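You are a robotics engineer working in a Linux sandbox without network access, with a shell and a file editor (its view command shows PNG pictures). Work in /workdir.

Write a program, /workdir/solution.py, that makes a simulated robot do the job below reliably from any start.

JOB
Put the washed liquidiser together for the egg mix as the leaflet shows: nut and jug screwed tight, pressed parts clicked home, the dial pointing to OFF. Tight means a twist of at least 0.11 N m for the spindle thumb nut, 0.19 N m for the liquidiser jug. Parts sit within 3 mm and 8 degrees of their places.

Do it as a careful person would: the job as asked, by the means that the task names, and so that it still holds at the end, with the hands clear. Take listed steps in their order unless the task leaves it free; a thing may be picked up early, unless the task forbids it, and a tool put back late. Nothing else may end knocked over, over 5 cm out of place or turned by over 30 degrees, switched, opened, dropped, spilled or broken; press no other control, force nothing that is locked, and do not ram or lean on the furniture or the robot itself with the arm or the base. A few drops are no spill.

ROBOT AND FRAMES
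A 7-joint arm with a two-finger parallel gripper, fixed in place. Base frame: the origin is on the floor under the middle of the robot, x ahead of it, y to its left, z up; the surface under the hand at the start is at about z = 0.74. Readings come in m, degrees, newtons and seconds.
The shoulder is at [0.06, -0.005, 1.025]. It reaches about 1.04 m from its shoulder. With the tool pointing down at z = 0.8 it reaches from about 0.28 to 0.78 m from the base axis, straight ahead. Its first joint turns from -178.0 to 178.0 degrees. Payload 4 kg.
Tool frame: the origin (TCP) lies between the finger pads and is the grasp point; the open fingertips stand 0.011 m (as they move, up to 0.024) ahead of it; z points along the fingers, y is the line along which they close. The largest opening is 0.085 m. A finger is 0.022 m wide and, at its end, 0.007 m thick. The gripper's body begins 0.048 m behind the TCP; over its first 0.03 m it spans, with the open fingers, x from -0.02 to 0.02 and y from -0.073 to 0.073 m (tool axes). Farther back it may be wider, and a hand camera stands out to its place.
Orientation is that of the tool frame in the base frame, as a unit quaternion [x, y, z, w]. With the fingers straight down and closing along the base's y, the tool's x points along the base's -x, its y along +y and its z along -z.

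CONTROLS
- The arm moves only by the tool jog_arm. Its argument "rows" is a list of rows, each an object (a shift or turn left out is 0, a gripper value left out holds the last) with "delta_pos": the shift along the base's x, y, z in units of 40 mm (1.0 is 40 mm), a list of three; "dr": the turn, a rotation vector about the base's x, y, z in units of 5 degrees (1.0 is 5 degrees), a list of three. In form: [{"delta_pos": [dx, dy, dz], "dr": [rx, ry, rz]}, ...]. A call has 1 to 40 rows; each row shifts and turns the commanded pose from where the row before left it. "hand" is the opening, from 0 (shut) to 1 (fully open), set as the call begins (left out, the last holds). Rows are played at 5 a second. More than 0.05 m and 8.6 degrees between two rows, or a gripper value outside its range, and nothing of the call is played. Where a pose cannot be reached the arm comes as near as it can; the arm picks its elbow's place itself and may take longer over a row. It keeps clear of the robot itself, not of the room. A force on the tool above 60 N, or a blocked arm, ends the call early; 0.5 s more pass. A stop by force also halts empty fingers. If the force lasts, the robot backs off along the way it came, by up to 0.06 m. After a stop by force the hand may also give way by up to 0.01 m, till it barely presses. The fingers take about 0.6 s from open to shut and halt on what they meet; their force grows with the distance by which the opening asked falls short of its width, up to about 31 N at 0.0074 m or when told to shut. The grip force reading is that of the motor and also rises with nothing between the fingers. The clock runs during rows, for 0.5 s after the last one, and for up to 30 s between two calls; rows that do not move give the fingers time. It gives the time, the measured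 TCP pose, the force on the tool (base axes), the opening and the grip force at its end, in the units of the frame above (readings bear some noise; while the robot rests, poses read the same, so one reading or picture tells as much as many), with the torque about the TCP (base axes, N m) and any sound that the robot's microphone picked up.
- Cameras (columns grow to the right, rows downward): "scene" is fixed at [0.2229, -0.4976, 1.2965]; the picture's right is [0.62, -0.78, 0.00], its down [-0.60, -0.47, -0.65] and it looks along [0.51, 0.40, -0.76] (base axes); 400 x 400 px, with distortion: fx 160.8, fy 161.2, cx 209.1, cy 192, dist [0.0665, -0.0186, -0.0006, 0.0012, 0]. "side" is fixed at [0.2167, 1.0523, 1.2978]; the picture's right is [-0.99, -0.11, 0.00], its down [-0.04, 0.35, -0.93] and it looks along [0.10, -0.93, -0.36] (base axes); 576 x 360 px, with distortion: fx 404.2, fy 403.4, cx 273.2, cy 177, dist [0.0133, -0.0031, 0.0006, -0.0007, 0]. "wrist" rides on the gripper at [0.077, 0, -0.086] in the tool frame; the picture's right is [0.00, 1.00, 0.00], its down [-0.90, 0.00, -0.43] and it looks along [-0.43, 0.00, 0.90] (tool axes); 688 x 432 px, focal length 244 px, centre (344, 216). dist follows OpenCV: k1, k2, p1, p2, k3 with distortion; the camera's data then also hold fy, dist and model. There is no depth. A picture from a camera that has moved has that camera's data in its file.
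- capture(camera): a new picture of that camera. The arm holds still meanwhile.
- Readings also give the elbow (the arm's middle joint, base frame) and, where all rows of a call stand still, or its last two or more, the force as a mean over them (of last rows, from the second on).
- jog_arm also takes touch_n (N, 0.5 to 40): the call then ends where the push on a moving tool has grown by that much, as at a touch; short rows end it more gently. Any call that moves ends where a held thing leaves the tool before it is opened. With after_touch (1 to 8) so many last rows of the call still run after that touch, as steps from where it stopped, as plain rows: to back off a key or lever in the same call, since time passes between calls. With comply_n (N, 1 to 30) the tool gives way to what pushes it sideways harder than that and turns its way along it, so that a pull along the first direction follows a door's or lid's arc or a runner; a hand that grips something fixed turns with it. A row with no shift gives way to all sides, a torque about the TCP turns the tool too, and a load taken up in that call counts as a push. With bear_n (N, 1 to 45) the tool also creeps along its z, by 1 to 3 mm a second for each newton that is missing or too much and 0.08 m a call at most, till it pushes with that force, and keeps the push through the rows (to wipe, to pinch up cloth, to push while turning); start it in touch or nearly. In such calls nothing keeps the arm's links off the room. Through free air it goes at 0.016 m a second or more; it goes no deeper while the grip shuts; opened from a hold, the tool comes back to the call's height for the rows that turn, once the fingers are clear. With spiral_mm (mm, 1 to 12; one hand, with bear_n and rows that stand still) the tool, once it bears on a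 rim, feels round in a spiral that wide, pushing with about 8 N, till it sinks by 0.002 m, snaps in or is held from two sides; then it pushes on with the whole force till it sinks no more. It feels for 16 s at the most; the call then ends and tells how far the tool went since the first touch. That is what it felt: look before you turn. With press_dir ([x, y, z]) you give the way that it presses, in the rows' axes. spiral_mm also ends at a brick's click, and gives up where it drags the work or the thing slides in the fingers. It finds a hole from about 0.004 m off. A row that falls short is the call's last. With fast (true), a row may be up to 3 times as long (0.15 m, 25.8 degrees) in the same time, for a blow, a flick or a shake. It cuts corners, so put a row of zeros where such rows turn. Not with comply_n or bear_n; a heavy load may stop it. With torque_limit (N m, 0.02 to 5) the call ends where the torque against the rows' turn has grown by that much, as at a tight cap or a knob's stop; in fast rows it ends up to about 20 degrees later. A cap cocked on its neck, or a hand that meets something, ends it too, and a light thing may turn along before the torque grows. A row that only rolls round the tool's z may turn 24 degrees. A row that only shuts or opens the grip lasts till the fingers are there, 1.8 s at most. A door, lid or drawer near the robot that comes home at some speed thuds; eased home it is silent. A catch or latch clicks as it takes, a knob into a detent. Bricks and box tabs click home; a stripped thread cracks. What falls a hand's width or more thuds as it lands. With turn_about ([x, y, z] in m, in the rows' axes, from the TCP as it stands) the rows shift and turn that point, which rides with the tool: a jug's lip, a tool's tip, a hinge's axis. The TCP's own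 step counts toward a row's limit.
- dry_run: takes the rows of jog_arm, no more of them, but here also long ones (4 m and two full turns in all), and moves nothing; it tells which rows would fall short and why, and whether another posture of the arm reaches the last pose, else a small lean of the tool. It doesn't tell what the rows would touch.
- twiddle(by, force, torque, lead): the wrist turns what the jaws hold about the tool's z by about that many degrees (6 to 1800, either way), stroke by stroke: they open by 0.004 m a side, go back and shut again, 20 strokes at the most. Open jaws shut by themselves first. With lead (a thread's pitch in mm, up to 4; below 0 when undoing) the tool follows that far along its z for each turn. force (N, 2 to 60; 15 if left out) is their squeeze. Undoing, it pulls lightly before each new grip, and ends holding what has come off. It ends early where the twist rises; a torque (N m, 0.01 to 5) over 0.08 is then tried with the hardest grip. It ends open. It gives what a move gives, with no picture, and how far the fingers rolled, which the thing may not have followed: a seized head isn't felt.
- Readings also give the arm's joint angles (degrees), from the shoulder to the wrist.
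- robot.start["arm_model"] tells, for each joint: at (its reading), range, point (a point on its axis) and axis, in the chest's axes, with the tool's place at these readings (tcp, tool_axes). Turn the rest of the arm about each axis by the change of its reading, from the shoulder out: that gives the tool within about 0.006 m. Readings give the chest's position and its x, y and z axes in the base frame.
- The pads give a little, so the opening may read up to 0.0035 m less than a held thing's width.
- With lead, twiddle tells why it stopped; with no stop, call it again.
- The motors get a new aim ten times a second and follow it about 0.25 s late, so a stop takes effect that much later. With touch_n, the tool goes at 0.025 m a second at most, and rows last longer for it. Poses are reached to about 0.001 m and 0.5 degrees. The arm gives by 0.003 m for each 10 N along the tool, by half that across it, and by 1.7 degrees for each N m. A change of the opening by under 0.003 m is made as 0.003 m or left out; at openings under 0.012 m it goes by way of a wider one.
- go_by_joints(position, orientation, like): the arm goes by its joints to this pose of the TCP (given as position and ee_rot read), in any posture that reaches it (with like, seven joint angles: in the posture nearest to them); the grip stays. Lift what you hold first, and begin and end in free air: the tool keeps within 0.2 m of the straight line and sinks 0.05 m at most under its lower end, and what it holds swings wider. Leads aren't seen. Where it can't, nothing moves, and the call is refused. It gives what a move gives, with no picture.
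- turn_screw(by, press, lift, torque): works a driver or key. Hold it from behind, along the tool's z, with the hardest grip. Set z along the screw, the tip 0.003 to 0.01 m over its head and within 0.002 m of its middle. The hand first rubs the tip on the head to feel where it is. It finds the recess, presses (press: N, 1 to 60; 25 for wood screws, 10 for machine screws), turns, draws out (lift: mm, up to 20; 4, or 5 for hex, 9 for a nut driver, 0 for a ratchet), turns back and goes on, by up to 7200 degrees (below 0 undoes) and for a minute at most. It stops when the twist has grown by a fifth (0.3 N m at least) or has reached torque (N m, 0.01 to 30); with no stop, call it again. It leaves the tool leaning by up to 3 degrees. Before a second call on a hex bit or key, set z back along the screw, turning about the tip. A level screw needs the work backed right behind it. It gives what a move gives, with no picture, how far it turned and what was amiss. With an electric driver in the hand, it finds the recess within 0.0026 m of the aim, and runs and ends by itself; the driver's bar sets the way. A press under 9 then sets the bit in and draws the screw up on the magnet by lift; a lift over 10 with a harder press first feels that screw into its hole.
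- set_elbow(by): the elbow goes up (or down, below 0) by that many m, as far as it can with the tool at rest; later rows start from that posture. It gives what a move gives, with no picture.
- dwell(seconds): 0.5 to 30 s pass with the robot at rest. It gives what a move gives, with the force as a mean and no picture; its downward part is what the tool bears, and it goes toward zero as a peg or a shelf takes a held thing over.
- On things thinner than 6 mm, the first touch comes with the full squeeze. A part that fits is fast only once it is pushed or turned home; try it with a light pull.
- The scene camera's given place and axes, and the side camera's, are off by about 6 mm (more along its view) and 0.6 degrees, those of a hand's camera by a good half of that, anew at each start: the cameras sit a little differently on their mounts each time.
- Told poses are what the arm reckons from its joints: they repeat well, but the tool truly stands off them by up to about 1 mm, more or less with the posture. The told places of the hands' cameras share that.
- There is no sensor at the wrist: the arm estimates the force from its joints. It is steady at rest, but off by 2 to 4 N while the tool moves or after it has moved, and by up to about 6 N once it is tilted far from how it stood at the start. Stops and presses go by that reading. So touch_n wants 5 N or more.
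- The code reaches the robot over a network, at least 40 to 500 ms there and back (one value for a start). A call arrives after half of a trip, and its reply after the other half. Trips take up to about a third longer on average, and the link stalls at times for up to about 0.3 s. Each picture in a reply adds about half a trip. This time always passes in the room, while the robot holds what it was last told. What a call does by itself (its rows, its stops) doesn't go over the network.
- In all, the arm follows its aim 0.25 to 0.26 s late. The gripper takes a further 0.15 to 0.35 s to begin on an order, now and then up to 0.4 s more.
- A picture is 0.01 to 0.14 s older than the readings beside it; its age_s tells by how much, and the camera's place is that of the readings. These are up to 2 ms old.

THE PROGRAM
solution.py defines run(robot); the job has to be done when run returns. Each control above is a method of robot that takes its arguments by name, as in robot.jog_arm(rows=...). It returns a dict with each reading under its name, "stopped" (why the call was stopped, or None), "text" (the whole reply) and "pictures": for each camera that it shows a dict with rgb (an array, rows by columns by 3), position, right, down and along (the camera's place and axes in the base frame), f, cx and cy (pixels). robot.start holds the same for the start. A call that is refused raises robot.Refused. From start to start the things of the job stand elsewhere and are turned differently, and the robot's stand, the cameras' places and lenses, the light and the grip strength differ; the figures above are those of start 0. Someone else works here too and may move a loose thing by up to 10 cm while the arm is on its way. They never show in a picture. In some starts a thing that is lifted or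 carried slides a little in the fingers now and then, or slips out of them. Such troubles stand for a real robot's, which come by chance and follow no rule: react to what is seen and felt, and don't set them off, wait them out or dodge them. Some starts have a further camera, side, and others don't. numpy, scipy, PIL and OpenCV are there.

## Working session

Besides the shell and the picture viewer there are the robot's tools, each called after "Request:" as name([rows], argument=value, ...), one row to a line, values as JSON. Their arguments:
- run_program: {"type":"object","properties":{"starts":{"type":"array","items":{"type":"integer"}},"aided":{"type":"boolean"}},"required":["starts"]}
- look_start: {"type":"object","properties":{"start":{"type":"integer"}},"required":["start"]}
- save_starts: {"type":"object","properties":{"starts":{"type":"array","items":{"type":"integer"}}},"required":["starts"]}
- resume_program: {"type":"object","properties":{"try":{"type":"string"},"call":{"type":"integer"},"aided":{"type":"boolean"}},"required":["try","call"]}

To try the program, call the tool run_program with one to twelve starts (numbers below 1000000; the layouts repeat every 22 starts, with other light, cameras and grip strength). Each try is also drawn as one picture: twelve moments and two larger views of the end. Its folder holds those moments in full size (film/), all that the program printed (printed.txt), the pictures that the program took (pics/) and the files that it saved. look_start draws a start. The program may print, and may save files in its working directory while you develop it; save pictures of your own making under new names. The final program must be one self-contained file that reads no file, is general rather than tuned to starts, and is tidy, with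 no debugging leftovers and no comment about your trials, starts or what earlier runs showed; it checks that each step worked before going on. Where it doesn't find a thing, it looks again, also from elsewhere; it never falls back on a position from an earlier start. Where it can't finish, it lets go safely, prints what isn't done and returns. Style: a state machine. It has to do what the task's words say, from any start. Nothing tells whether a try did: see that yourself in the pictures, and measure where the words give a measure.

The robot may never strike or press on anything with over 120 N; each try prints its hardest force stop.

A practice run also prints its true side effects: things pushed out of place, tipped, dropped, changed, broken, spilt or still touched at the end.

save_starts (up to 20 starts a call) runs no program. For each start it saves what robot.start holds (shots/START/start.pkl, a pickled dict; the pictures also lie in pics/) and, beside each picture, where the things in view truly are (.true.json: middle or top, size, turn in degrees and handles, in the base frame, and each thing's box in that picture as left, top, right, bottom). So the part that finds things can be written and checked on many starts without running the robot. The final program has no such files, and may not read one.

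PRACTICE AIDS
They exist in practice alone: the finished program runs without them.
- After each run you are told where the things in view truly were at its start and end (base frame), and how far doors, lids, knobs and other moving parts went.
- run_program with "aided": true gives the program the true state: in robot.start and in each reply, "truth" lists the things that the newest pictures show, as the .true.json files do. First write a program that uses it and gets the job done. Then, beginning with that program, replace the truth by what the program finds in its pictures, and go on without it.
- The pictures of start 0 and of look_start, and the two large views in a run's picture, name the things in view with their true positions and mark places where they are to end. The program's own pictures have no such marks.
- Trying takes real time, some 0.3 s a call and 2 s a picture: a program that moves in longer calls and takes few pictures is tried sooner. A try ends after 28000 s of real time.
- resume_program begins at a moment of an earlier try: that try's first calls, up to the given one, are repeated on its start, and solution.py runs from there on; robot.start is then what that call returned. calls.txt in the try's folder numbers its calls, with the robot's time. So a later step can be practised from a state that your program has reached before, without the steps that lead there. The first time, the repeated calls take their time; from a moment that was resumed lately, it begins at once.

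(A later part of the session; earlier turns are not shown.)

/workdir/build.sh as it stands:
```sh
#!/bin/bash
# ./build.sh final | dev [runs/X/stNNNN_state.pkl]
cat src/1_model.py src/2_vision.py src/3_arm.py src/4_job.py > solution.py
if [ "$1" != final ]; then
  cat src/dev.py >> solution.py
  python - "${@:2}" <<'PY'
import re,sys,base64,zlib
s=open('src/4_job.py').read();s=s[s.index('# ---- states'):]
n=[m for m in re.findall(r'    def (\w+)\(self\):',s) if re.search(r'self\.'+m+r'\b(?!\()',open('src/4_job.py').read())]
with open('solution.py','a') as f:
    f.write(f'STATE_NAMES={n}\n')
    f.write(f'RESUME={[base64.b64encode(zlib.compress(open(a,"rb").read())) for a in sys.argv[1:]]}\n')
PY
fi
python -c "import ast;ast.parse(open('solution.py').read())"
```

```bash
cd /workdir && wc -l src/*.py && cat src/4_job.py
```

```text
  393 src/1_model.py
  369 src/2_vision.py
  175 src/3_arm.py
  729 src/4_job.py
  103 src/dev.py
 1769 total

# ---------------------------------------------------------------------------- the table

class Table:
    """What has been seen on the table, and where it is bare."""
    CELL = 0.01
    ROLLING = 0.2  # how far from the other parts a fallen one is looked for

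    def __init__(self):
        self.sightings = []
        ticks = np.arange(-1.2, 1.2, self.CELL)
        self.grid = np.stack(np.meshgrid(ticks, ticks, [TABLE]), -1)[:, :, 0]
        self.bare = np.zeros(self.grid.shape[:2], bool)
        self.base_place, self.outline = None, None
        self.fallen = set()  # the kinds of which a part may no longer be upright

    def plausible(self, sighting):
        """Loose parts don't stand in the base, and a fallen one doesn't roll far."""
        if self.base_place is None:
            return True
        return span(sighting.middle - self.base_place) > BASE.radius + sighting.kind.radius / 2 and (
            sighting.kind not in self.fallen
            or cv2.pointPolygonTest(self.outline, sighting.middle[:2], True) > -self.ROLLING)

    def note(self, view, close=False):
        """Takes in a view and gives its sightings. A close look overrules what was known."""
        wood = (view.paints['wood'] * view.unhidden(10)).astype(np.float32)
        self.bare |= (sample(wood, view.project(self.grid)) > 0.99) & (view.slant(self.grid) < 60)
        fresh = list(filter(self.plausible, view.find_all(self.fallen)))
        if close:
            empty = wood * (view.greyness < 0.2)
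            self.sightings = [old for old in self.sightings if sample(
                empty, view.project(old.pose @ circle(0.8 * old.kind.radius, 0.005))).mean() < 0.9]
        for new in fresh:
            near = [old for old in self.sightings if span(old.middle - new.middle)
                    < (JUG.radius if old.kind is new.kind is JUG else 0.02)]
            score = new.score * cos(view.slant(new.middle)) + sum(old.score for old in near if old.kind is new.kind)
            overruled = close and view.slant(new.middle) < 25
            self.sightings = [old for old in self.sightings
                              if not (old in near and (overruled or old.kind is new.kind))]
            self.sightings.append(Sighting(new.kind, new.pose, score))
        return fresh

    def expect(self, kind, pose):
        """Makes this the first place to look for a part."""
        self.sightings.append(Sighting(kind, pose, 1 + sum(s.score for s in self.likeliest(kind))))

    def forget(self, kind, pose):
        """Drops all that was seen on the place of a part."""
        place, radius = middle_of(kind, pose), max(kind.radius, 0.012)
        self.sightings = [old for old in self.sightings if span(old.middle - place) > radius]

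    def likeliest(self, kind):
        return best_first(sighting for sighting in self.sightings if sighting.kind is kind)[:kind.count]

    def mark_out(self, base):
        """The ground that the parts span is table, also where they hide it."""
        self.base_place = base.p
        self.sightings = [old for old in self.sightings if old.kind is not BASE and self.plausible(old)]
        parts = [Sighting(BASE, base, 1)] + [sighting for kind in PARTS for sighting in self.likeliest(kind)]
        self.outline = hull(np.array([part.pose.p[:2] for part in parts]))
        self.bare |= clearance(self.grid, [b for part in parts for b in blocks_of(part.kind, part.pose)]) < 0.02

    def blocks(self):
        return [b for s in self.sightings if s.kind is not BASE for b in blocks_of(s.kind, s.pose)]

    def headroom(self, points):
        """How far points stay over unknown things such as the leaflet, taken as steep hills."""
        hills = np.minimum(2 * self.CELL * ndimage.distance_transform_edt(~self.bare), 0.28)
        heights = sample(hills.astype(np.float32), (points - self.grid[0, 0])[..., :2] / self.CELL)
        return np.where(heights > 0.01, points[..., 2] - TABLE - heights, 1.0)

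    def room(self, blocks):
        """Places among the parts, and the free radius round each."""
        inside = np.zeros(self.bare.shape, np.uint8)
        cv2.fillConvexPoly(inside, ((self.outline - self.grid[0, 0, :2]) / self.CELL).astype(np.int32), 1)
        places = self.grid[inside > 0]
        to_unknown = self.CELL * ndimage.distance_transform_edt(self.bare)[inside > 0]
        to_outline = self.CELL * ndimage.distance_transform_edt(inside)[inside > 0]
        return places, np.minimum.reduce([clearance(places, blocks), to_unknown, to_outline + 0.05])


# ---------------------------------------------------------------------------- the job

class Job:
    """The state machine. Each state is a method that gives the next state, or None at the end."""
    ATTEMPTS = 14          # grips for one step
    SEARCHES = 4           # sweeps of the table for one step
    # The views of the base: the hand's roll, and how much nearer to the robot and higher it stands.
    BASE_VIEWS = (-140, 0, 0), (-80, 0.13, 0.02), (0, 0, 0.07), (80, 0.13, 0.02), (140, 0, 0)
    HOVER = 0.006          # between a held part and the top of what it goes onto
    NUT_TORQUE, NUT_PITCH = 0.2, 0.001
    JUG_TORQUE, JUG_PITCH = 0.3, 0.004
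    JUG_RUN = 344          # how far the jug turns freely on its thread
    JUG_HOME = 353         # how far it has to turn at least before it can be tight

    def __init__(self, robot):
        self.robot, self.arm, self.table = robot, Arm(robot), Table()
        self.optics, self.mounts = Optics(None), []
        self.base, self.calibrated = None, False
        self.fitted = {}       # the steps that are done, with each part's pose on the base
        self.step = None       # the step whose part is being handled
        self.early = False     # that part is only being brought nearer
        self.brought = set()
        self.part = None       # its pose when it was last at rest
        self.hold = None       # its pose in the tool frame, while it is held
        self.grip, self.fits = None, False
        self.seated = None     # the height of the TCP with the part on its seat
        self.turned = 0        # how far it has been screwed on
        self.barred = []       # tool poses that the hand did not get to
        self.counts = Counter()
        self.trouble = None

    def run(self):
        state = self.begin
        while state:
            try:
                state = state()
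            except Slipped:
                state = self.lost
            except (Blocked, self.robot.Refused) as error:
                state = self.retry('moves', 6, self.back_off, f'the arm could not move ({error})')

    def retry(self, what, limit, state, trouble):
        """Gives a state, unless this step has needed it too often."""
        self.counts[self.step, what] += 1
        return state if self.counts[self.step, what] <= limit else self.give_up(trouble)

    def try_grip(self, state):
        return self.retry('grips', self.ATTEMPTS, state, f'the {self.kind.name} could not be fitted')

    def look_again(self):
        return self.retry('looks', 25, self.locate, f'the {self.kind.name} was not found')

    def give_up(self, trouble):
        """Gives the next way of ending that hasn't been tried."""
        self.trouble = self.trouble or trouble
        self.counts['endings'] += 1
        return {1: self.back_off, 2: self.lower}.get(self.counts['endings'], self.report)

    @property
    def kind(self):
        return self.step.kind

    @property
    def fastened(self):
        """Whether the part has clicked home or is on its thread."""
        return self.arm.clicked or self.turned > 0

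    @property
    def level(self):
        """The TCP's height for going from place to place."""
        tallest = max([0.155] + [step.seat[2] + step.kind.height for step in STEPS
                                 if step in self.fitted or step is self.step and self.fastened])
        return TABLE + tallest + 0.045 + (self.kind.grip_height if self.hold else 0)

    def open_wide(self):
        if self.arm.opening < WIDE_OPEN - 0.005:
            self.arm.move(self.arm.raised(self.arm.aim, self.level))
            self.arm.set_hand(WIDE_OPEN)

    def let_go(self, opening):
        self.hold = None
        self.arm.set_hand(opening)
        self.arm.move(self.arm.within_reach(self.arm.aim @ Pose(-0.045 * Z)), stride=0.015)

    # ---- looking

    def look(self):
        view = View(self.robot.capture(camera='wrist')['pictures']['wrist'], self.arm.opening, self.optics)
        if not self.calibrated:
            self.mounts.append(self.arm.pose.inverse() @ view.told)
            self.optics.mount = Pose(np.mean([mount.p for mount in self.mounts], axis=0),
                                     Rotation.from_matrix([mount.R for mount in self.mounts]).mean().as_matrix())
        return view

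    def look_down_on(self, place):
        """Takes a view from over a place."""
        azimuth, distance = self.arm.azimuth(place), np.clip(self.arm.distance(place), 0.38, 0.8)
        R = facing(azimuth, np.interp(distance, (0.4, 0.7), (10, 25)))
        spot = self.arm.place(azimuth, distance, self.level) - R @ self.optics.mount.p * FLAT
        self.arm.travel(self.arm.within_reach(Pose(spot, R)), self.level)
        return self.look()

    def measure(self, view, pose, reach, least=0.065):
        """The part's exact pose from a rough one, or None if it isn't there. The reach is along
        the tool's x and y."""
        axes = turn(Z, bearing(view.tool.R[:, 1]) + 90)
        sighting = view.align(self.kind, pose, reach, axes=axes)
        if sighting.score < least:
            return None
        if self.kind is COLLAR or self.kind is STAR and not self.hold:
            return view.along_lugs(self.kind, sighting.pose, 10 if self.hold else self.kind.period / 2)
        return view.along_mark(sighting.pose) if self.kind is DIAL and pose.tilt < 10 else sighting.pose

    def refit_base(self, view):
        """Follows the base, which is loose. Gives False if the view doesn't show it in its place."""
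        sighting = view.align(BASE, self.base, 4 * MM, 2)
        if sighting.score > 0.08:
            self.base = sighting.pose
        return sighting.score > 0.08

    def seat(self, step):
        """The seat in the room. The parts on the spindle follow the collar's small play."""
        place = np.array(step.seat)
        for done, pose in self.fitted.items():
            if done.kind in (COLLAR, RING, JUG, LID):
                place[:2] = pose.p[:2]
        return self.base @ Pose(place).turned(step.yaw)

    # ---- planning

    def base_blocks(self, steps):
        pins = [block(self.seat(step), *PIN) for step in STEPS if step.seat[2] <= DECK and step is not self.step]
        return blocks_of(BASE, self.base) + pins + [b for step in steps for b in blocks_of(
            step.kind, self.base @ self.fitted.get(step, Pose(step.seat)))]

    def cost(self, tools, opening, blocks, wanted, headroom=0.035):
        """For each tool pose: low if it is roomy and easy on the wrist, infinite if out of reach."""
        hand = hand_points(opening)
        points = np.array([np.vstack([tool @ hand, self.arm.forearm_points(tool)]) for tool in tools])
        gaps = np.where(points[..., 2].min(1) < TABLE - MM, 0, clearance(points, blocks).min(1))
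        cramped = np.maximum(1 - gaps / wanted, 0)
        overhung = np.clip(-self.table.headroom(points).min(1) / 0.03, 0, 3)
        rolls = np.array([self.arm.roll(tool) for tool in tools]) / 150
        reached = [all(self.arm.reaches(tool.moved(headroom * way)) for way in (0 * Z, Z, -tool.R[:, 2]))
                   for tool in tools]
        barred = [sum(span(tool.p - old.p) < 0.02 and tool.R[:, 0] @ old.R[:, 0] > 0.9 for old in self.barred)
                  for tool in tools]
        return np.where(reached, 4 * cramped + 10 * (gaps < 0.5 * MM) + overhung + rolls ** 2
                        + np.multiply(3, barred), np.inf)

    def seat_cost(self, step, tools, grip):
        neighbours = [other for other in STEPS if other is not step and other.seat[2] <= DECK]
        cost = self.cost(tools, grip.release, self.base_blocks(neighbours), 0.005,
                         self.entry(step) + self.HOVER + 0.002)
        if step.kind is NUT:  # the wrist needs room to turn it clockwise
            cost += [abs(self.arm.roll(tool) - 70) / 50 for tool in tools]
        return cost

    @staticmethod
    def entry(step):
        """How far over its seat a part comes clear of the pin, spindle or rim that takes it."""
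        if step.kind in (RING, DISC, STAR, NUT):
            return SPINDLE_TOP - step.seat[2]
        return {COLLAR: 0.018, JUG: 0.042}.get(step.kind, 0.012)

    def ways_to_seat(self, step, grip):
        """The tool poses that put a part on its seat with this grip."""
        return [self.seat(step).turned(angle) @ grip.tool for angle in range(0, 360, step.kind.period or 5)]

    def fitting_tilts(self, step):
        """The tilts of the fingers for fitting a part: mostly none, unless the seat is too far for that."""
        if step.kind in (JUG, LID, STOPPER):
            return [0] if step.kind is JUG else [0, 5, 10, 15]
        over_seat = (self.seat(step) @ grip_on(step.kind, 0).tool).moved((self.entry(step) + 2 * self.HOVER) * Z)
        needed = round(180 - self.arm.within_reach(over_seat).tilt)
        return sorted({0, needed, 2 * needed})

    def plan(self, step, part, steps_done):
        """Chooses a grip. Gives it, and whether it also serves for fitting the part."""
        kind = step.kind
        blocks = self.table.blocks() + self.base_blocks(steps_done) + lug_blocks(kind, part)

        def ranked(grips):
            tools = [part @ grip.tool for grip in grips]
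            costs = self.cost(tools, max(grip.approach for grip in grips), blocks, 0.012)
            costs += [(180 - tool.tilt) / 15 + grip.down.tilt / 7 for tool, grip in zip(tools, grips)]
            return [(costs[index], grips[index]) for index in np.argsort(costs) if np.isfinite(costs[index])]

        def upright(tilts, by_wall):
            choices = product(range(0, 360, 10), tilts, (1, -1) if by_wall else (0,))
            return ranked([grip_on(kind, *choice) for choice in choices])

        if part.tilt > 10 and kind is JUG:  # if its mouth is out of reach, it is first turned round by its neck
            top = bearing(part.R[:, 2])
            by_neck = ranked([grip_on_fallen(kind, part, *way) for tilt in range(0, 45, 5)
                              for way in ((top, tilt), (top + 180, -tilt))])
            direct = []
            indirect = ranked(righting_grips(kind, part)) + [(cost + 10, grip) for cost, grip in by_neck]
        elif part.tilt > 10:
            headings = bearing(part.R[:, 2]) + np.arange(0, 360, 15 if part.tilt > 170 else 90)
            direct = []
            indirect = ranked([grip_on_fallen(kind, part, *choice) for choice in product(headings, TILTS)])
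< truncated lines 291-444 >
...elf.part and self.kind is RING:  # the spindle's boss is in the fingers' way, so it stays there
                self.come_down(Pose(seat.p, facing(self.arm.azimuth(seat.p))), 0.075)
                return self.try_grip(self.check)
            if self.part:
                return self.approach
        return self.look_again()

    def inspect(self):
        """A fallen part may lie on its side or on its head: looks at it closely from two sides."""
        body = self.part @ hull_points(self.kind)
        place = middle_of(self.kind, self.part) * FLAT + body[:, 2].min() * Z
        over = place * FLAT + (body[:, 2].max() + 0.035) * Z
        tools = [self.arm.within_reach(Pose(over + rise * Z, facing(heading)) @ Pose((0.025 + 0.6 * rise) * X))
                 for rise in (0, 0.04, 0.08, 0.12) for heading in range(0, 360, 15)]
        costs = self.cost(tools, WIDE_OPEN, self.table.blocks() + self.base_blocks(self.fitted), 0.02, 0)
        costs += [50 * tool.p[2] for tool in tools]
        partners = np.roll(np.arange(len(tools)).reshape(4, -1), 6, axis=1).ravel()
        first = (costs + costs[partners]).argmin()
        views = []
        for index in (first, partners[first]):
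            self.come_down(tools[index], 0)
            views.append(self.look())
        found = how_it_lies(views, self.kind, place)
        self.part = found.pose if found.pose.tilt > 10 else self.measure(views[-1], found.pose, 2 * MM)
        if self.part and found.score > 1:
            return self.approach
        self.table.forget(self.kind, Pose(place))
        return self.look_again()

    def approach(self):
        """Chooses a grip and lowers the open fingers round the part."""
        self.table.forget(self.kind, self.part)
        self.grip, self.fits = self.plan(self.step, self.part, STEPS[:STEPS.index(self.step)])
        if self.early and not self.fits:
            self.grip, _ = self.plan(self.step, self.part, self.fitted)
        self.table.expect(self.kind, self.part)
        if self.early and self.fits:
            self.brought.add(self.step)
            return self.choose
        if not self.grip:
            return self.retry('plans', 1, self.locate, f'the {self.kind.name} is out of reach')
        tool = self.part @ self.grip.tool
        depth = min(self.kind.height - self.kind.grip_height, 0.025) + 0.015
        by_rim = self.kind is JUG and self.grip.width == JUG.width
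        self.arm.set_hand(self.grip.approach)
        arrived = self.come_down(tool, depth, self.part.R[:, 2] if by_rim else Z)
        if arrived and self.arm.move(tool, stride=0.004, touch_n=7) and np.linalg.norm(self.arm.aim.p - tool.p) > MM:
            self.barred.append(tool)
            arrived = False
        return self.try_grip(self.take if arrived else self.locate)

    def take(self):
        """Centres the fingers on the part, if it is still there, and grips it."""
        view = self.look()
        by_neck = self.kind is JUG and self.grip.width > JUG.width  # from there its rim is out of view
        found = self.part if by_neck else self.measure(view, self.part, 6 * MM)
        if found and view.apart(found, self.part) > 2 * MM:
            self.arm.move(self.arm.aim.moved(found.p - self.part.p), stride=0.003)
            self.part = found
            return self.try_grip(self.take)
        if found:
            self.arm.set_hand(self.grip.width if self.grip.width > self.grip.approach else 0)
            if abs(self.arm.opening - self.grip.width) < 0.0035:
                self.hold = view.tool.inverse() @ (found if self.fits else self.part)
                self.hold.p[1] = self.grip.tool.inverse().p[1]
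                self.table.forget(self.kind, self.part)
                self.arm.lift(0.03, stride=0.015)
                return self.line_up if self.fits else self.put_down
            self.arm.set_hand(self.grip.approach)
        if self.part.tilt > 10:
            self.let_go(self.grip.approach)
        if self.counts[self.step, 'grips'] > 1:
            self.table.fallen.add(self.kind)
        return self.locate

    def put_down(self):
        """Sets the held part on a free place within easy reach, to take it afresh."""
        tool = self.way_down()
        if not self.come_down(tool, 0.025) and self.arm.aim.p[2] > tool.p[2] + 0.03:
            self.table.note(self.look_down_on(tool.p), close=True)
            return self.retry('places', 3, self.put_down, f'no place was free for the {self.kind.name}')
        self.arm.touch_down(0.032)
        self.table.expect(self.kind, tool @ self.grip.tool.inverse())
        self.let_go(self.grip.approach)
        return self.back_off if self.trouble else self.locate

    def lost(self):
        """The part has slipped out: it will lie near the place under the hand."""
        self.hold = None
        if not self.fastened:
            self.table.fallen.add(self.kind)
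            self.table.expect(self.kind, Pose(self.arm.pose.p * FLAT + TABLE * Z))
        return self.retry('slips', self.ATTEMPTS, self.back_off, f'the {self.kind.name} kept slipping')

    # ---- states: fitting a part

    def line_up(self):
        """Holds the part just over its seat, and measures both in one view."""
        tools = self.ways_to_seat(self.step, self.grip)
        goal = tools[self.seat_cost(self.step, tools, self.grip).argmin()]
        if not self.come_down(goal, self.entry(self.step) + self.HOVER):
            return self.follow_base
        view = self.look()
        if not self.refit_base(view) and self.kind not in (LID, STOPPER):
            return self.follow_base
        expected = view.tool @ self.hold
        held = self.measure(view, expected, (7 * MM, 3 * MM if self.kind in WALL_RADIUS else 0), least=0.03)
        if not held or span(held.p - expected.p) > 2.5 * MM or abs(wrap(held.yaw - expected.yaw)) > 6:
            self.table.fallen.add(self.kind)
            if not held:
                self.table.expect(self.kind, self.part)
            return self.put_down
        # One view can't tell a slide across the fingers from one along them, so half of it counts.
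        held = held.moved((expected.p - held.p) / 2)
        seat = self.seat(self.step)
        spin = wrap(seat.yaw - held.yaw, self.kind.period) if self.kind in (DIAL, COLLAR) else 0
        self.arm.move(self.arm.aim.moved((seat.p - held.p) * FLAT).turned(spin))
        self.seated = self.arm.aim.p[2] + seat.p[2] - held.p[2]
        return self.insert

    def follow_base(self):
        """Looks from above whether the base has moved. If it hasn't, the part has, in the fingers."""
        for sighting in self.look_down_on(self.base.p).find_base():
            shift = span(sighting.pose @ self.step.seat - self.base @ self.step.seat)
            self.base = sighting.pose
            if shift > 3 * MM:
                return self.retry('follows', 3, self.line_up, 'the liquidiser base kept moving')
        return self.put_down

    def insert(self):
        """Lowers the part till it touches. If it stands too high it has missed; then it feels round."""
        above, slack = self.arm.aim, 0.002 if self.kind.fastening == 'rest' else 0.004
        for offset in [0 * Z, *circle(1.5 * MM, 0, 4)[[0, 2, 1, 3]]]:
            self.arm.move(above.moved(above.R @ offset * FLAT))
            touched = self.arm.touch_down(above.p[2] - self.seated + 0.006)
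            if self.arm.clicked or touched and self.arm.pose.p[2] < self.seated + self.kind.travel + slack:
                self.part = self.arm.aim @ self.hold
                return {'press': self.press, 'rest': self.release,
                        'screw': self.screw_nut if self.kind is NUT else self.screw_jug}[self.kind.fastening]
            self.arm.lift(above.p[2] - self.arm.aim.p[2], stride=0.01)
            if not touched:
                break
        self.table.fallen.add(self.kind)
        return self.put_down

    def press(self):
        """Pushes harder and harder, by aiming below the seat, till the part clicks."""
        for depth in (0.011, 0.004, 0.004):
            if not self.arm.clicked:
                self.arm.lift(-depth, stride=0.0015)
        self.arm.relax()
        if self.arm.clicked:
            return self.release
        self.arm.lift(0.02, stride=0.005)
        self.table.fallen.add(self.kind)
        return self.put_down

    def screw_nut(self):
        """Runs the nut down by two turns, or till the twist rises."""
        stopped = self.arm.call('twiddle', by=720, lead=self.NUT_PITCH / MM, torque=self.NUT_TORQUE)
        self.arm.aim = self.arm.pose
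        self.turned += self.arm.reading['fingers rolled']
        self.let_go(self.grip.approach)
        if 'torque asked' in stopped and self.turned > 1080:
            return self.check
        return self.retry('strokes', 8, self.regrip_nut, 'the nut did not come tight')

    def regrip_nut(self):
        """Unwinds the wrist, and centres the open fingers on the nut again."""
        sunk = min(self.turned / 360 * self.NUT_PITCH, NUT.travel)
        tool = (self.part @ self.grip.tool).moved(-sunk * Z)
        self.arm.swing(tool.moved(0.045 * Z))
        self.arm.touch_down(0.045, force=7)
        return self.screw_nut

    def screw_jug(self):
        """Turns the jug by its wall, at last slowly, till the torque stops it three times at one
        place or begins to prise the fingers apart."""
        stops, opening = 0, self.arm.opening
        while stroke := self.jug_stroke(self.arm.aim):
            left = self.JUG_RUN - self.turned
            angle, stride = (4, 0.7) if stops else (min(left, 156), 4) if left > 4 else (max(left + 23, 8), 0.7)
            before = self.arm.pose
            try:
                stopped = self.arm.screw(self.seat(self.step).p, min(angle, stroke), stride,
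                                         self.JUG_PITCH, self.JUG_TORQUE)
            finally:
                angle = (before.yaw - self.arm.pose.yaw + 90) % 360 - 90
                self.turned += angle
                self.part = screwed(self.part, self.part.p, angle, self.JUG_PITCH)
            stops = stops + 1 if stopped and angle < 1.5 else int(stopped)
            if stops == 3 or self.arm.opening > opening + MM:
                if self.turned > self.JUG_HOME:
                    return self.release
                break
        self.let_go(self.grip.release)
        return self.retry('strokes', 15, self.regrip_jug, 'the jug did not come tight')

    def regrip_jug(self):
        """Takes the jug's wall where the next stroke is longest."""
        jug = Pose(self.seat(self.step).p * FLAT + self.part.p * Z).turned(self.part.yaw)
        grips = [grip_on(JUG, heading, 0, side) for heading, side in product(range(0, 360, 5), (1, -1))
                 if abs(wrap(heading + 90 * side)) > 35]
        grips = [grip for grip in grips if self.arm.reaches(jug @ grip.tool @ Pose(-0.035 * Z))
                 and self.arm.roll(jug @ grip.tool) < 140]
        self.grip = max(grips, default=self.grip, key=lambda grip: self.jug_stroke(jug @ grip.tool)
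                        - 0.1 * abs(self.arm.roll(jug @ grip.tool) - 90))
        tool = jug @ self.grip.tool
        self.arm.set_hand(self.grip.approach)
        if self.arm.travel(tool @ Pose(-0.035 * Z), tool.p[2] + 0.05) or self.arm.move(tool, touch_n=7):
            raise Blocked('the fingers met the rim of the jug')
        self.arm.set_hand(0)
        self.hold = self.grip.tool.inverse()
        return self.screw_jug

    def release(self):
        if self.kind is RING:  # the fingers can draw well clear of it only above the spindle's boss
            self.arm.set_hand(self.grip.release)
            self.arm.lift(0.008, stride=0.002)
        self.let_go(self.grip.approach if self.kind is RING else self.grip.release)
        return self.check

    def check(self):
        """Looks whether the part sits on its seat."""
        self.arm.set_hand(WIDE_OPEN)
        view = self.look()
        self.refit_base(view)
        seat = self.seat(self.step)
        expected = Pose(seat.p).turned(self.part.yaw)
        found = self.measure(view, expected, 5 * MM)
        if self.kind is RING and (heading := view.leaning_ring(seat)) is not None:
            self.part = Pose(seat.p).turned(heading)
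            return self.retry('nudges', 4, self.nudge_ring, 'the seal ring lies askew')
        askew = found and self.kind in (DIAL, COLLAR) and abs(wrap(found.yaw - seat.yaw, self.kind.period)) > 8
        if askew and self.kind is DIAL:
            return self.give_up('the dial does not point to OFF')
        if askew or not found or span(found.p - seat.p) > 3 * MM:
            if not self.fastened:
                self.table.fallen.add(self.kind)
                return self.search_base
            found = expected  # the click or the torque has shown that it is home
        self.fitted[self.step] = self.base.inverse() @ found
        return self.choose

    def nudge_ring(self):
        """Slides the ring's high side off the collar's rim with one finger, so that it drops in."""
        outward = self.part.R[:, 0]
        over_rim = self.part.p * FLAT + (TABLE + COLLAR_TOP + 0.002 + tip_ahead(WIDE_OPEN)) * Z
        tool = min((Pose(over_rim, facing(self.part.yaw + side)) for side in (-90, 90)),
                   key=lambda pose: abs(self.arm.roll(pose)))
        if self.come_down(tool.moved(0.012 * outward), 0):
            self.arm.move(tool.moved((WALL_RADIUS[RING] - WIDE_OPEN / 2) * outward), stride=0.003, touch_n=7)
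            self.arm.move(tool, stride=0.006)
        self.arm.move(self.arm.aim.moved(0.02 * Z), tool.moved(0.04 * Z))
        return self.check

    # ---- states: ending

    def back_off(self):
        """Gets the hand empty and clear; then goes on, unless the job is done or given up."""
        if self.hold and not self.fastened:
            return self.put_down
        if self.hold:
            self.let_go(self.grip.release)
        self.arm.move(self.arm.raised(self.arm.aim, self.level))
        if self.trouble or len(self.fitted) == len(STEPS):
            return self.withdraw
        if self.fastened:
            return {NUT: self.regrip_nut, JUG: self.regrip_jug}.get(self.kind, self.check)
        return self.locate if self.base else self.survey

    def lower(self):
        """Sets a part down right where the hand is."""
        if self.hold:
            self.arm.touch_down(self.arm.aim.p[2] - TABLE, force=7)
            self.let_go(self.grip.approach)
        return self.back_off

    def withdraw(self):
        self.arm.move(self.arm.raised(self.arm.aim, self.level + 0.1))
        return self.report

    def report(self):
        waiting = [step.kind.name for step in STEPS if step not in self.fitted]
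        if waiting:
            print(f'Stopped: {self.trouble}. Not fitted: {", ".join(waiting)}.')
        else:
            print('The liquidiser is put together.')


def run(robot):
    Job(robot).run()
```

```bash
cd /workdir && ./build.sh final && sed -n 284,446p src/4_job.py
```

```text
            indirect = ranked([grip_on_fallen(kind, part, *choice) for choice in product(headings, TILTS)])
        else:
            direct = [(cost + self.seat_cost(step, self.ways_to_seat(step, grip), grip).min(), grip)
                      for tilt in self.fitting_tilts(step)
                      for cost, grip in upright([tilt], kind is JUG)[:None if kind.period else 1]]
            indirect = upright(range(0, 55, 5), kind in WALL_RADIUS)
        choices = [(cost, grip, True) for cost, grip in direct] + [(cost + 8, grip, False) for cost, grip in indirect]
        cost, grip, fits = min(choices, key=lambda choice: choice[0], default=(np.inf, None, False))
        return (grip, fits) if np.isfinite(cost) else (None, False)

    def way_down(self):
        """The tool pose for setting the held part down where it can best be taken again."""
        kind, grip = self.kind, self.grip
        blocks = self.table.blocks() + self.base_blocks(self.fitted)
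        places, room = self.table.room(blocks)
        wanted = kind.radius + (0.07 if kind is JUG or grip.down.tilt > 45 else 0.05)
        merit = (np.minimum(room, wanted) - 0.05 * span(places - self.arm.aim.p)
                 - np.maximum(np.abs(self.arm.distance(places) - 0.52) - 0.07, 0))
        choices = []
        for _ in range(8):
            spot = Pose(places[merit.argmax()])
            parts = [spot.turned(angle) @ grip.down for angle in range(0, 360, 15)]
            tools = [part @ grip.tool for part in parts]
            gaps = clearance(np.array([tool @ self.hold @ hull_points(kind) for tool in tools]), blocks).min(1)
            costs = self.cost(tools, grip.approach, blocks, 0.02) + 100 * (np.maximum(0.03 - gaps, 0) - merit.max())
            if grip.down.tilt > 45:
                costs += np.min([self.cost([part @ way.tool for part in parts], way.approach, blocks, 0.02, 0.07)
                                 for way in righting_grips(kind, grip.down)], 0).clip(max=20)
            choices += zip(costs, tools)
            merit[span(places - spot.p) < 0.05] = -1
        return min(choices, key=lambda choice: choice[0])[1]

    def jug_stroke(self, tool):
        """How far the arm can turn the jug from a tool pose."""
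        for angle in range(0, 180, 4):
            pose = screwed(tool, self.seat(self.step).p, angle + 4, self.JUG_PITCH)
            if not self.arm.reaches(pose.moved(0.01 * Z)) or self.arm.roll(pose) < -135:
                break
        return angle

    def come_down(self, tool, height, up=Z):
        """Travels to a height over a tool pose. Gives False, and bars the pose, if that fails."""
        self.barred.append(tool)
        touched = self.arm.travel(tool.moved(height * up), self.level)
        if not touched:
            self.barred.pop()
        return not touched

    # ---- states: getting to know the table

    def begin(self):
        self.arm.set_hand(WIDE_OPEN)
        self.arm.lift(max(TABLE + 0.33 - self.arm.aim.p[2], 0))
        return self.survey

    def survey(self):
        """Sweeps the table in two arcs, which lie differently each time."""
        offset = (0, 13, -13)[self.counts['surveys'] % 3]
        self.counts['surveys'] += 1
        self.arm.move(self.arm.raised(self.arm.aim, max(self.level, TABLE + 0.3)))
        views = []
        for azimuths, distance, tilt in (((-80, -50, -20, 10, 40), 0.40, 20), ((40, 10, -20, -50, -80), 0.62, 33)):
            for azimuth in np.add(azimuths, offset):
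                self.arm.swing(Pose(self.arm.place(azimuth, distance, TABLE + 0.36), facing(azimuth, tilt)))
                views.append(self.look())
        if not self.calibrated:
            self.optics.wood = wood_colour(views)
        for view in views:
            self.table.note(view)
        return self.locate if self.base else self.find_base

    def find_base(self):
        """Looks at the base from several sides, which also calibrates the camera."""
        for sighting in self.table.likeliest(BASE):
            self.table.sightings.remove(sighting)
            views = [self.look_down_on(sighting.pose.p)]
            for sighting in views[0].find_base():
                middle = sighting.pose @ (-0.02 * Y)
                azimuth, distance = self.arm.azimuth(middle), self.arm.distance(middle)
                for roll, nearer, rise in self.BASE_VIEWS:
                    spot = self.arm.place(azimuth, max(distance - nearer, 0.29), self.level + rise)
                    self.arm.swing(self.arm.within_reach(Pose(spot, facing(azimuth + roll))))
                    views.append(self.look())
                base, misfit = calibrate(views, sighting.pose, self.optics)
                if misfit < 0.5:
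                    self.base, self.calibrated = base, True
                    self.table.mark_out(base)
                    return self.choose
                self.optics.error = Pose(0 * Z)
        return self.retry('searches', self.SEARCHES, self.survey, 'the liquidiser base was not found')

    def choose(self):
        """Takes up the next step. Before the jug goes on, it brings in what the jug would bar."""
        waiting = [step for step in STEPS if step not in self.fitted]
        if not waiting:
            return self.back_off
        self.step, self.early = waiting[0], False
        self.arm.clicked, self.turned = False, 0
        if self.kind is JUG:
            for step in waiting[1:]:
                if step not in self.brought:
                    self.step, self.early = step, True
        return self.locate

    # ---- states: taking a part

    def locate(self):
        """Looks straight down on where the part was last seen."""
        self.open_wide()
        for sighting in self.table.likeliest(self.kind)[:1]:
            view = self.look_down_on(sighting.middle)
            self.table.sightings.remove(sighting)
            if self.kind is JUG and all(span(jug.middle - sighting.middle) > 0.02 for jug in view.find_jug()):
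                self.table.fallen.add(JUG)
            for found in self.table.note(view, close=True):
                if found.kind is self.kind and span(found.middle - sighting.middle) < 0.02:
                    if self.kind in self.table.fallen and self.kind.rests and self.kind is not JUG:
                        self.part = found.pose
                        return self.inspect
                    self.part = self.measure(view, found.pose, 2 * MM)
                    if self.part:
                        return self.approach
                    self.table.forget(self.kind, found.pose)
            if self.kind in self.table.fallen and span(sighting.middle - self.base.p) < 0.15:
                return self.search_base
            return self.look_again()
        return self.search

    def search(self):
        """No sighting of the part is left: looks on the base, if it was handled, and all over the table."""
        searches = self.counts[self.step, 'searches']
        if searches:
            self.table.fallen.add(self.kind)
        if self.counts[self.step, 'grips'] and self.counts[self.step, 'base searches'] <= searches:
            self.counts[self.step, 'base searches'] = searches + 1
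            return self.search_base
        return self.retry('searches', self.SEARCHES, self.survey, f'the {self.kind.name} was not found')

    def search_base(self):
        """Looks for a fallen part on its seat, and on the base's deck and panel."""
        seat = self.seat(self.step)
        view = self.look_down_on(seat.p)
        self.refit_base(view)
        taken = [self.base @ pose.p for step, pose in self.fitted.items() if step.kind.paint == self.kind.paint]
        for top, level in zip(blocks_of(BASE, self.base), (TABLE + DECK, TABLE + PANEL)):
            for found in view.find_painted(self.kind.paint, [self.kind], level) if self.kind.radius < 0.025 else ():
                if (found.kind is self.kind and clearance(found.middle * FLAT, [top]) < 0
                        and span(found.middle - np.array([seat.p, *taken])).min() > 0.006):
                    self.part = found.pose
                    return self.inspect
        guess = Pose(seat.p + self.kind.travel * Z)
        found = view.align(self.kind, guess, 4 * MM, 30 if self.kind is STAR else 0)
        if found.score > 0.14 and not self.table.likeliest(self.kind)[self.kind.count - len(taken) - 1:]:
            self.part = view.along_handle(found.pose) if self.kind is JUG else self.measure(view, found.pose, MM)
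            if self.part and self.kind is RING:  # the spindle's boss is in the fingers' way, so it stays there
                self.come_down(Pose(seat.p, facing(self.arm.azimuth(seat.p))), 0.075)
                return self.try_grip(self.check)
            if self.part:
                return self.approach
        return self.look_again()

    def inspect(self):
        """A fallen part may lie on its side or on its head: looks at it closely from two sides."""
```

```bash
cd /workdir && cat src/1_model.py
```

```text
"""Puts the liquidiser together in the order of its leaflet.

The wrist camera finds the parts and is calibrated on the liquidiser's base. A state machine
then takes the parts one by one, lines each up with its seat, fastens it and checks the result.
Lengths are in metres and angles in degrees.
"""
from collections import Counter
from dataclasses import dataclass
from functools import cached_property
from itertools import product

import cv2
import numpy as np
from scipy import ndimage
from scipy.optimize import least_squares
from scipy.spatial.transform import Rotation

MM = 0.001
X, Y, Z = np.eye(3)
FLAT = X + Y
TABLE = 0.74


# ---------------------------------------------------------------------------- geometry

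def sin(angle):
    return np.sin(np.radians(angle))


def cos(angle):
    return np.cos(np.radians(angle))


def wrap(angle, period=360):
    return (angle + period / 2) % period - period / 2


def bearing(vector):
    return np.degrees(np.arctan2(vector[..., 1], vector[..., 0]))


def span(vector):
    """Length in plan view."""
    return np.hypot(vector[..., 0], vector[..., 1])


def turn(axis, angle):
    return Rotation.from_rotvec(np.radians(angle) * axis).as_matrix()


def rotation_vector(matrix):
    return Rotation.from_matrix(matrix).as_rotvec(degrees=True)


def circle(radius, height=0.0, count=48):
    angles = np.arange(count) * 360 / count
    return np.c_[radius * cos(angles), radius * sin(angles), np.full(count, height)]


def sample(image, pixels):
    """The image's values at these pixels, interpolated; zero outside it."""
    flat = np.clip(pixels, -9, 9999).reshape(-1, pixels.shape[-2], 2).astype(np.float32)
    return cv2.remap(image, flat, None, cv2.INTER_LINEAR).reshape(pixels.shape[:-1] + image.shape[2:])


def corners(box):
    return np.array(list(product(*box)))


class Pose:
    """A position p with the axes R; `@` applies it to another pose or to points."""

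    def __init__(self, p, R=np.eye(3)):
        self.p, self.R = np.asarray(p, float), R

    def __matmul__(self, other):
        if isinstance(other, Pose):
            return Pose(self.p + self.R @ other.p, self.R @ other.R)
        return self.p + np.asarray(other) @ self.R.T

    def inverse(self):
        return Pose(-self.p @ self.R, self.R.T)

    def moved(self, shift):
        return Pose(self.p + shift, self.R)

    def turned(self, angle, axis=Z):
        return Pose(self.p, turn(axis, angle) @ self.R)

    @property
    def yaw(self):
        return bearing(self.R[:, 0])

    @property
    def tilt(self):
        return np.degrees(np.arctan2(span(self.R[:, 2]), self.R[2, 2]))


# ---------------------------------------------------------------------------- the liquidiser

@dataclass(frozen=True, eq=False)
class Kind:
    """A kind of part. Its frame lies in the middle of its foot."""
    name: str
    paint: str
    profile: tuple            # corners of its section: radius, height, radius, ... (mm)
    width: float = 0.0        # of the part where it is gripped
    grip_height: float = 0.0  # of the fingertips over its foot
    fastening: str = 'rest'
    travel: float = 0.001     # from the first touch down to its seat
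    period: int = 0           # the turn after which it looks the same; 0 if it is round
    count: int = 1
    rests: tuple = ()         # the tilts at which it may lie after a fall

    @cached_property
    def rims(self):
        """The radius and height of each circular edge."""
        return np.array([rim for rim in np.reshape(self.profile, (-1, 2)) if rim[0]]) * MM

    @cached_property
    def section(self):
        """1 inside the part, by height and radius in tenths of a millimetre."""
        outline = np.reshape(self.profile, (-1, 2)) * 10
        inside = np.zeros(outline.max(0)[::-1].astype(int) + 2, np.float32)
        return cv2.erode(cv2.fillPoly(inside, [outline.astype(np.int32)], 1), np.ones((5, 5)))

    @property
    def radius(self):
        return self.rims[:, 0].max()

    @property
    def height(self):
        return self.rims[:, 1].max()


BUTTON = Kind('pulse button', 'green', (0, 8, 3.8, 0, 9.3, 0, 9.5, 14.1, 0, 14.1),
              0.020, 0.004, 'press', rests=(90, 180))
DIAL = Kind('speed dial', 'grey', (0, 8, 3.8, 0, 16, 0.6, 15.5, 17.4, 0, 17.4),
            0.032, 0.005, 'press', period=360, rests=(87, 180))
BUFFER = Kind('rubber buffer', 'blue', (0, 8, 3.5, 0, 6.2, 0, 5.8, 11.8, 0, 11.8),
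              0.013, 0.003, 'press', count=4, rests=(90, 180))
GEAR = Kind('drive gear', 'red', (0, 8, 3.8, 0, 10.6, 0.4, 10.2, 10.8, 0, 10.8),
            0.022, 0.003, 'press', rests=(90, 180))
COLLAR = Kind('jug collar', 'grey', (0, 0, 36, 1, 36.3, 23.6, 32.4, 24, 30, 18.2, 30, 4, 22, 5,
                                     7.6, 5, 7.6, 10.5, 2.8, 12, 2, 50, 0, 50),
              0.072, 0.006, period=180)
RING = Kind('seal ring', 'red', (21.8, 0.3, 28.8, 0.3, 29, 7.4, 21.8, 7.6),
            0.007, 0.0025)
DISC = Kind('frothing disc', 'grey', (3.4, 0, 19.5, 1.5, 7.7, 2, 7.2, 12.1, 3.4, 12.6),
            0.015, 0.0055, rests=(140, 180))
STAR = Kind('egg beater star', 'yellow', (3.3, 0, 7.5, 0, 7.2, 12, 3.3, 12.4),
            0.016, 0.006, period=60, rests=(148, 180))
NUT = Kind('spindle thumb nut', 'grey', (0, 8, 3.5, 0, 9.3, 0, 9.4, 16.1, 0, 16.1),
           0.020, 0.005, 'screw', 0.006, rests=(90, 180))
JUG = Kind('liquidiser jug', 'clear', (45.8, 131.2, 47.5, 128, 49.2, 130.6),
           0.004, 0.107, 'screw', 0.0045, period=360, rests=(51, 85))
LID = Kind('jug lid', 'grey', (13.4, 0, 44, 0, 50.4, 10.6, 20.6, 11, 20.6, 25.8, 15, 27.6, 13.4, 25),
           0.042, 0.015, 'press')
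STOPPER = Kind('filler stopper', 'teal', (0, 0, 11.4, 0, 13.3, 2, 13.3, 8, 17, 8, 17, 21.6, 15, 23.9, 0, 23.9),
               0.034, 0.012, 'press', rests=(90, 180))
BASE = Kind('liquidiser base', 'cream', (0, 0, 66, 0, 66, 80, 0, 80), period=360)
PARTS = (BUTTON, DIAL, BUFFER, GEAR, COLLAR, RING, DISC, STAR, NUT, JUG, LID, STOPPER)

# What stands out from the drums, as boxes (x, y and z range in mm), repeated every period.
LUGS = {COLLAR: ((36, 54), (-5.8, 5.8), (4, 23.4)),
        STAR: ((8, 20), (-1.3, 1.3), (0, 5)),
        JUG: ((45, 85), (-5, 5), (45, 122))}

WALL_RADIUS = {RING: 0.0255, JUG: 0.0453}  # at the fingertips
RING_LEANING = Pose((0.01, 0, 0.0135), turn(Y, -30))  # over its seat, with one side on the collar's rim
JUG_TAPER = 5
JUG_BODY = (0.029, 0), (0.04, 0.045)  # radius and height; only the jug's rim shows clear edges
JUG_NECK = 0.029, 0.01

# The base's frame lies on the table under the middle of its deck, with the panel towards -y.
PANEL, DECK, COLLAR_TOP, SPINDLE_TOP = 0.044, 0.0853, 0.1223, 0.1483
BASE_BLOCKS = (((-66, 66), (-66, 66), 85.3, 35), ((-54, 54), (-129, -60), 44, 5),
               ((38, 50), (-12, 12), 116, 0), ((-50, -38), (-12, 12), 116, 0))  # x, y, top, rounding
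PIN = (-0.003, 0.003), (-0.003, 0.003), 0.01


@dataclass(frozen=True, eq=False)
class Step:
    """A part and its seat in the base's frame. The dial's x axis is its red mark."""
    kind: Kind
    seat: tuple
    yaw: float = 0.0


STEPS = (Step(BUTTON, (0.031, -0.099, PANEL)),
         Step(DIAL, (-0.019, -0.099, PANEL), yaw=90),
         *(Step(BUFFER, (x, y, DECK)) for x, y in product((-0.023, 0.023), repeat=2)),
         Step(GEAR, (0, 0, DECK)),
         Step(COLLAR, (0, 0, 0.0983)),
         Step(RING, (0, 0, 0.1033)),
         Step(DISC, (0, 0, 0.1103)),
         Step(STAR, (0, 0, 0.1233)),
         Step(NUT, (0, 0, 0.1363)),
         Step(JUG, (0, 0, 0.1118)),
         Step(LID, (0, 0, 0.236)),
         Step(STOPPER, (0, 0, 0.255)))


def lug_poses(kind):
    return [Pose(0 * Z, turn(Z, a)) for a in range(0, 360, kind.period)] if kind in LUGS else []


def hull_points(kind):
    """Points whose convex hull encloses the part, but for the jug's handle."""
    rims = [circle(*rim, 24) for rim in kind.rims]
    if kind is JUG:
        return np.vstack(rims + [circle(*rim, 24) for rim in JUG_BODY])
    return np.vstack(rims + [pose @ (corners(LUGS[kind]) * MM) for pose in lug_poses(kind)])


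def middle_of(kind, pose):
    return pose @ (kind.height / 2 * Z)


def resting_poses(kind, place, step):
    """The ways in which a fallen part may lie at a place, with headings a step apart."""
    poses = []
    for tilt in (0, *kind.rests):
        for heading in range(0, 360 if tilt % 180 else kind.period % 360 or 1, step):
            R = turn(Z, heading) @ turn(Y, tilt)
            lowest = (hull_points(kind) @ R[2]).min()
            poses.append(Pose(place - lowest * Z - middle_of(kind, Pose(0 * Z, R)) * FLAT, R))
    return poses


def line(start, end, count):
    """Points along a straight edge, and its direction at each."""
    start, end = np.array(start), np.array(end)
    along = np.linspace(0.08, 0.92, count)[:, None]
    return start + along * (end - start), np.tile((end - start) / np.linalg.norm(end - start), (count, 1))


def loop(points):
    """A closed edge, and its direction at each point."""
    directions = np.roll(points, -1, 0) - np.roll(points, 1, 0)
    return points, directions / np.linalg.norm(directions, axis=1, keepdims=True)


def edges_of(kind, eye):
    """The part's edges that can be seen from eye, in its own frame: points and directions."""
    if kind is BASE:
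        rays = circle(1, 0, 96)
        deck = 0.0517 * rays / np.linalg.norm(rays, 3.35, axis=1, keepdims=True) + DECK * Z
        panel = [(x, y, PANEL) for x, y in ((-0.0466, -0.068), (-0.0466, -0.1216),
                                            (0.0466, -0.1216), (0.0466, -0.068))]
        edges = [loop(deck)] + [line(a, b, 16) for a, b in zip(panel, panel[1:])]
    else:
        edges = [loop(circle(r, z, int(16 + 1500 * r))) for r, z in kind.rims]
        for (r, z), (next_r, next_z) in zip(kind.rims, kind.rims[1:]):
            if next_z - z > 0.008 and span(eye) > 2 * r:  # the two sides of a wall
                for side in (-1, 1):
                    ray = turn(Z, bearing(eye) + side * np.degrees(np.arccos(r / span(eye))))[:, 0]
                    edges.append(line(r * ray + z * Z, next_r * ray + next_z * Z, 6))
        if kind in (COLLAR, STAR):
            (near, far), sides, (_, top) = np.array(LUGS[kind]) * MM
            edges += [line(pose @ (near, y, top), pose @ (far, y, top), kind.period // 15)
                      for pose in lug_poses(kind) for y in sides]
    points, directions = map(np.vstack, zip(*edges))
    sight = eye - points
    sight /= np.linalg.norm(sight, axis=1, keepdims=True)
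    probes = points + np.geomspace(0.5 * MM, 0.1, 40)[:, None, None] * sight
    hidden = sample(kind.section, np.stack([span(probes), probes[..., 2]], -1) * 10 / MM).any(0)
    return points[~hidden], directions[~hidden]


# ---------------------------------------------------------------------------- the gripper

WIDE_OPEN = 0.085
TILTS = range(-35, 56, 5)  # of the fingers, at which camera and wrist stay off the table


def tip_ahead(opening):
    """How far the fingertips stand ahead of the TCP; they swing on links."""
    return np.sqrt(0.05715 ** 2 - (opening / 2 - 0.0052) ** 2) - 0.0327


def finger_boxes(opening):
    """Boxes round both fingers and their links, in the tool frame."""
    tip, gap = tip_ahead(opening), opening / 2
    sections = ((11, 7, 0, 6), (11, 10, 6, 18), (11, 13, 18, 38), (14, 26, 38, 55), (20, 42, 55, 72))
    return [((-x * MM, x * MM), (side * gap, side * min(gap + thick * MM, 0.073)),
             (tip - rear * MM, tip - front * MM))
            for x, thick, front, rear in sections for side in (-1, 1)
            ] + [((-0.02, 0.02), (-0.073, 0.073), (-0.078, -0.048))]


def hand_points(opening):
    """Points on the fingers, the palm, the wrist, the camera and its line of sight."""
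    boxes = finger_boxes(opening) + [((-0.038, 0.038), (-0.07, 0.07), (-0.15, -0.078)),
                                     ((-0.058, 0.047), (-0.04, 0.04), (-0.31, -0.08)),
                                     ((0.04, 0.08), (-0.05, 0.05), (-0.19, -0.14)),
                                     ((0.05, 0.103), (-0.035, 0.035), (-0.13, -0.07))]
    points = [corners([np.linspace(*x, 5), np.linspace(*y, 3), z]) for x, y, z in boxes]
    return np.vstack(points + [line((0.025, 0, -0.005), (0.077, 0, -0.086), 6)[0]])


def facing(heading, tilt=0.0, lean=0.0):
    """Tool axes with x along a heading: fingers down, tilted ahead and leaning sideways."""
    return turn(Z, heading) @ turn(X, lean) @ turn(Y, -tilt) @ np.diag([1.0, -1.0, -1.0])


@dataclass
class Grip:
    """A way to hold a part."""
    tool: Pose                # in the part's frame
    approach: float           # the opening on the way to it
    width: float              # the opening on it
    release: float            # the opening that lets it go
    down: Pose = Pose(0 * Z)  # the part's pose over a place on the table, when it is set down there


def grip_on(kind, heading, tilt=0.0, side=0):
    """Across the part, from inside for the soft ring, or (side = 1 or -1) on its wall."""
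    anchor = (kind.grip_height + 0.004 * abs(sin(tilt))) * Z
    width, lean = kind.width, 0
    if side:
        anchor = anchor + side * WALL_RADIUS[kind] * turn(Z, heading)[:, 1]
        lean = -side * JUG_TAPER if kind is JUG else 0
        approach, release = 0.026, 0.026
    elif kind is RING:
        approach, width, release = 0.012, 0.030, 0.019
    else:
        approach, release = min(width + 0.015, WIDE_OPEN), width + 0.007
    R = facing(heading, tilt, lean)
    fingertip = np.array([-0.007 * np.clip(tilt / 25, -1, 1), 0, tip_ahead(width)])
    return Grip(Pose(anchor - R @ fingertip, R), approach, width, release)


def grip_on_fallen(kind, part, heading, tilt):
    """Across a part that isn't upright, with the tilt for setting it down that rights it most."""
    R = facing(heading, tilt)
    points = circle(*JUG_NECK) if kind is JUG else hull_points(kind)
    body = part @ points
    width = np.ptp(body @ R[:, 1])
    anchor = body[span(points) > 0.9 * span(points).max()].mean(0) + 0.003 * R[:, 2]
    anchor[2] = max(anchor[2], body[:, 2].min() + 0.0015 + 0.011 * abs(sin(tilt)))
    tool = part.inverse() @ Pose(anchor - tip_ahead(width) * R[:, 2], R)
    down = min((Pose(0 * Z, facing(0, other) @ tool.R.T) for other in TILTS), key=lambda pose: pose.tilt)
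    if down.tilt > part.tilt - 65:
        down = Pose(0 * Z, part.R)
    lowest = (down @ np.vstack([hull_points(kind), tool @ corners(finger_boxes(width)[0])]))[:, 2].min()
    opening = min(width + 0.018, WIDE_OPEN)
    return Grip(tool, opening, width, opening, down.moved(-lowest * Z))


def righting_grips(kind, part):
    """The grips with which a part on its side can be stood up; for the jug, on the upper side of its rim."""
    if kind is JUG:
        upper = bearing(part.R[2])
        return [grip_on(JUG, upper + aside - 90 * side, tilt, side)
                for aside, tilt, side in product(range(-60, 70, 20), range(-40, 50, 20), (1, -1))]
    top = bearing(part.R[:, 2])
    return [grip_on_fallen(kind, part, *way) for way in ((top, TILTS[0]), (top + 180, TILTS[-1]))]


def block(pose, x, y, top, rounding=0.0):
    """An upright obstacle with rounded corners: middle, half sizes, rounding and top."""
    return pose @ Pose((np.mean(x), np.mean(y), top)), np.array([np.ptp(x), np.ptp(y)]) / 2, rounding


def lug_blocks(kind, pose):
    if kind not in (COLLAR, JUG):
        return []
    x, y, (_, top) = np.array(LUGS[kind]) * MM
    return [block(pose @ lug, x, y, top) for lug in lug_poses(kind)]


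def blocks_of(kind, pose):
    if kind is BASE:
        return [block(pose, *(np.multiply(size, MM) for size in sizes)) for sizes in BASE_BLOCKS]
    if pose.tilt > 10:
        body = pose @ hull_points(kind)
        middle = middle_of(kind, pose) * FLAT
        r = span(body - middle).max()
        return [block(Pose(middle), (-r, r), (-r, r), body[:, 2].max(), r)]
    return [block(pose, (-r, r), (-r, r), top, r) for r, top in kind.rims + MM] + lug_blocks(kind, pose)


def clearance(points, blocks):
    """Each point's distance from the nearest block; below zero inside one."""
    gaps = np.full(points.shape[:-1], 1.0)
    for top, half, rounding in blocks:
        local = top.inverse() @ points
        beyond = np.abs(local[..., :2]) - half + rounding
        aside = span(np.maximum(beyond, 0)) + np.minimum(beyond.max(-1), 0) - rounding
        gaps = np.minimum(gaps, np.maximum(aside, local[..., 2]))
    return gaps
```

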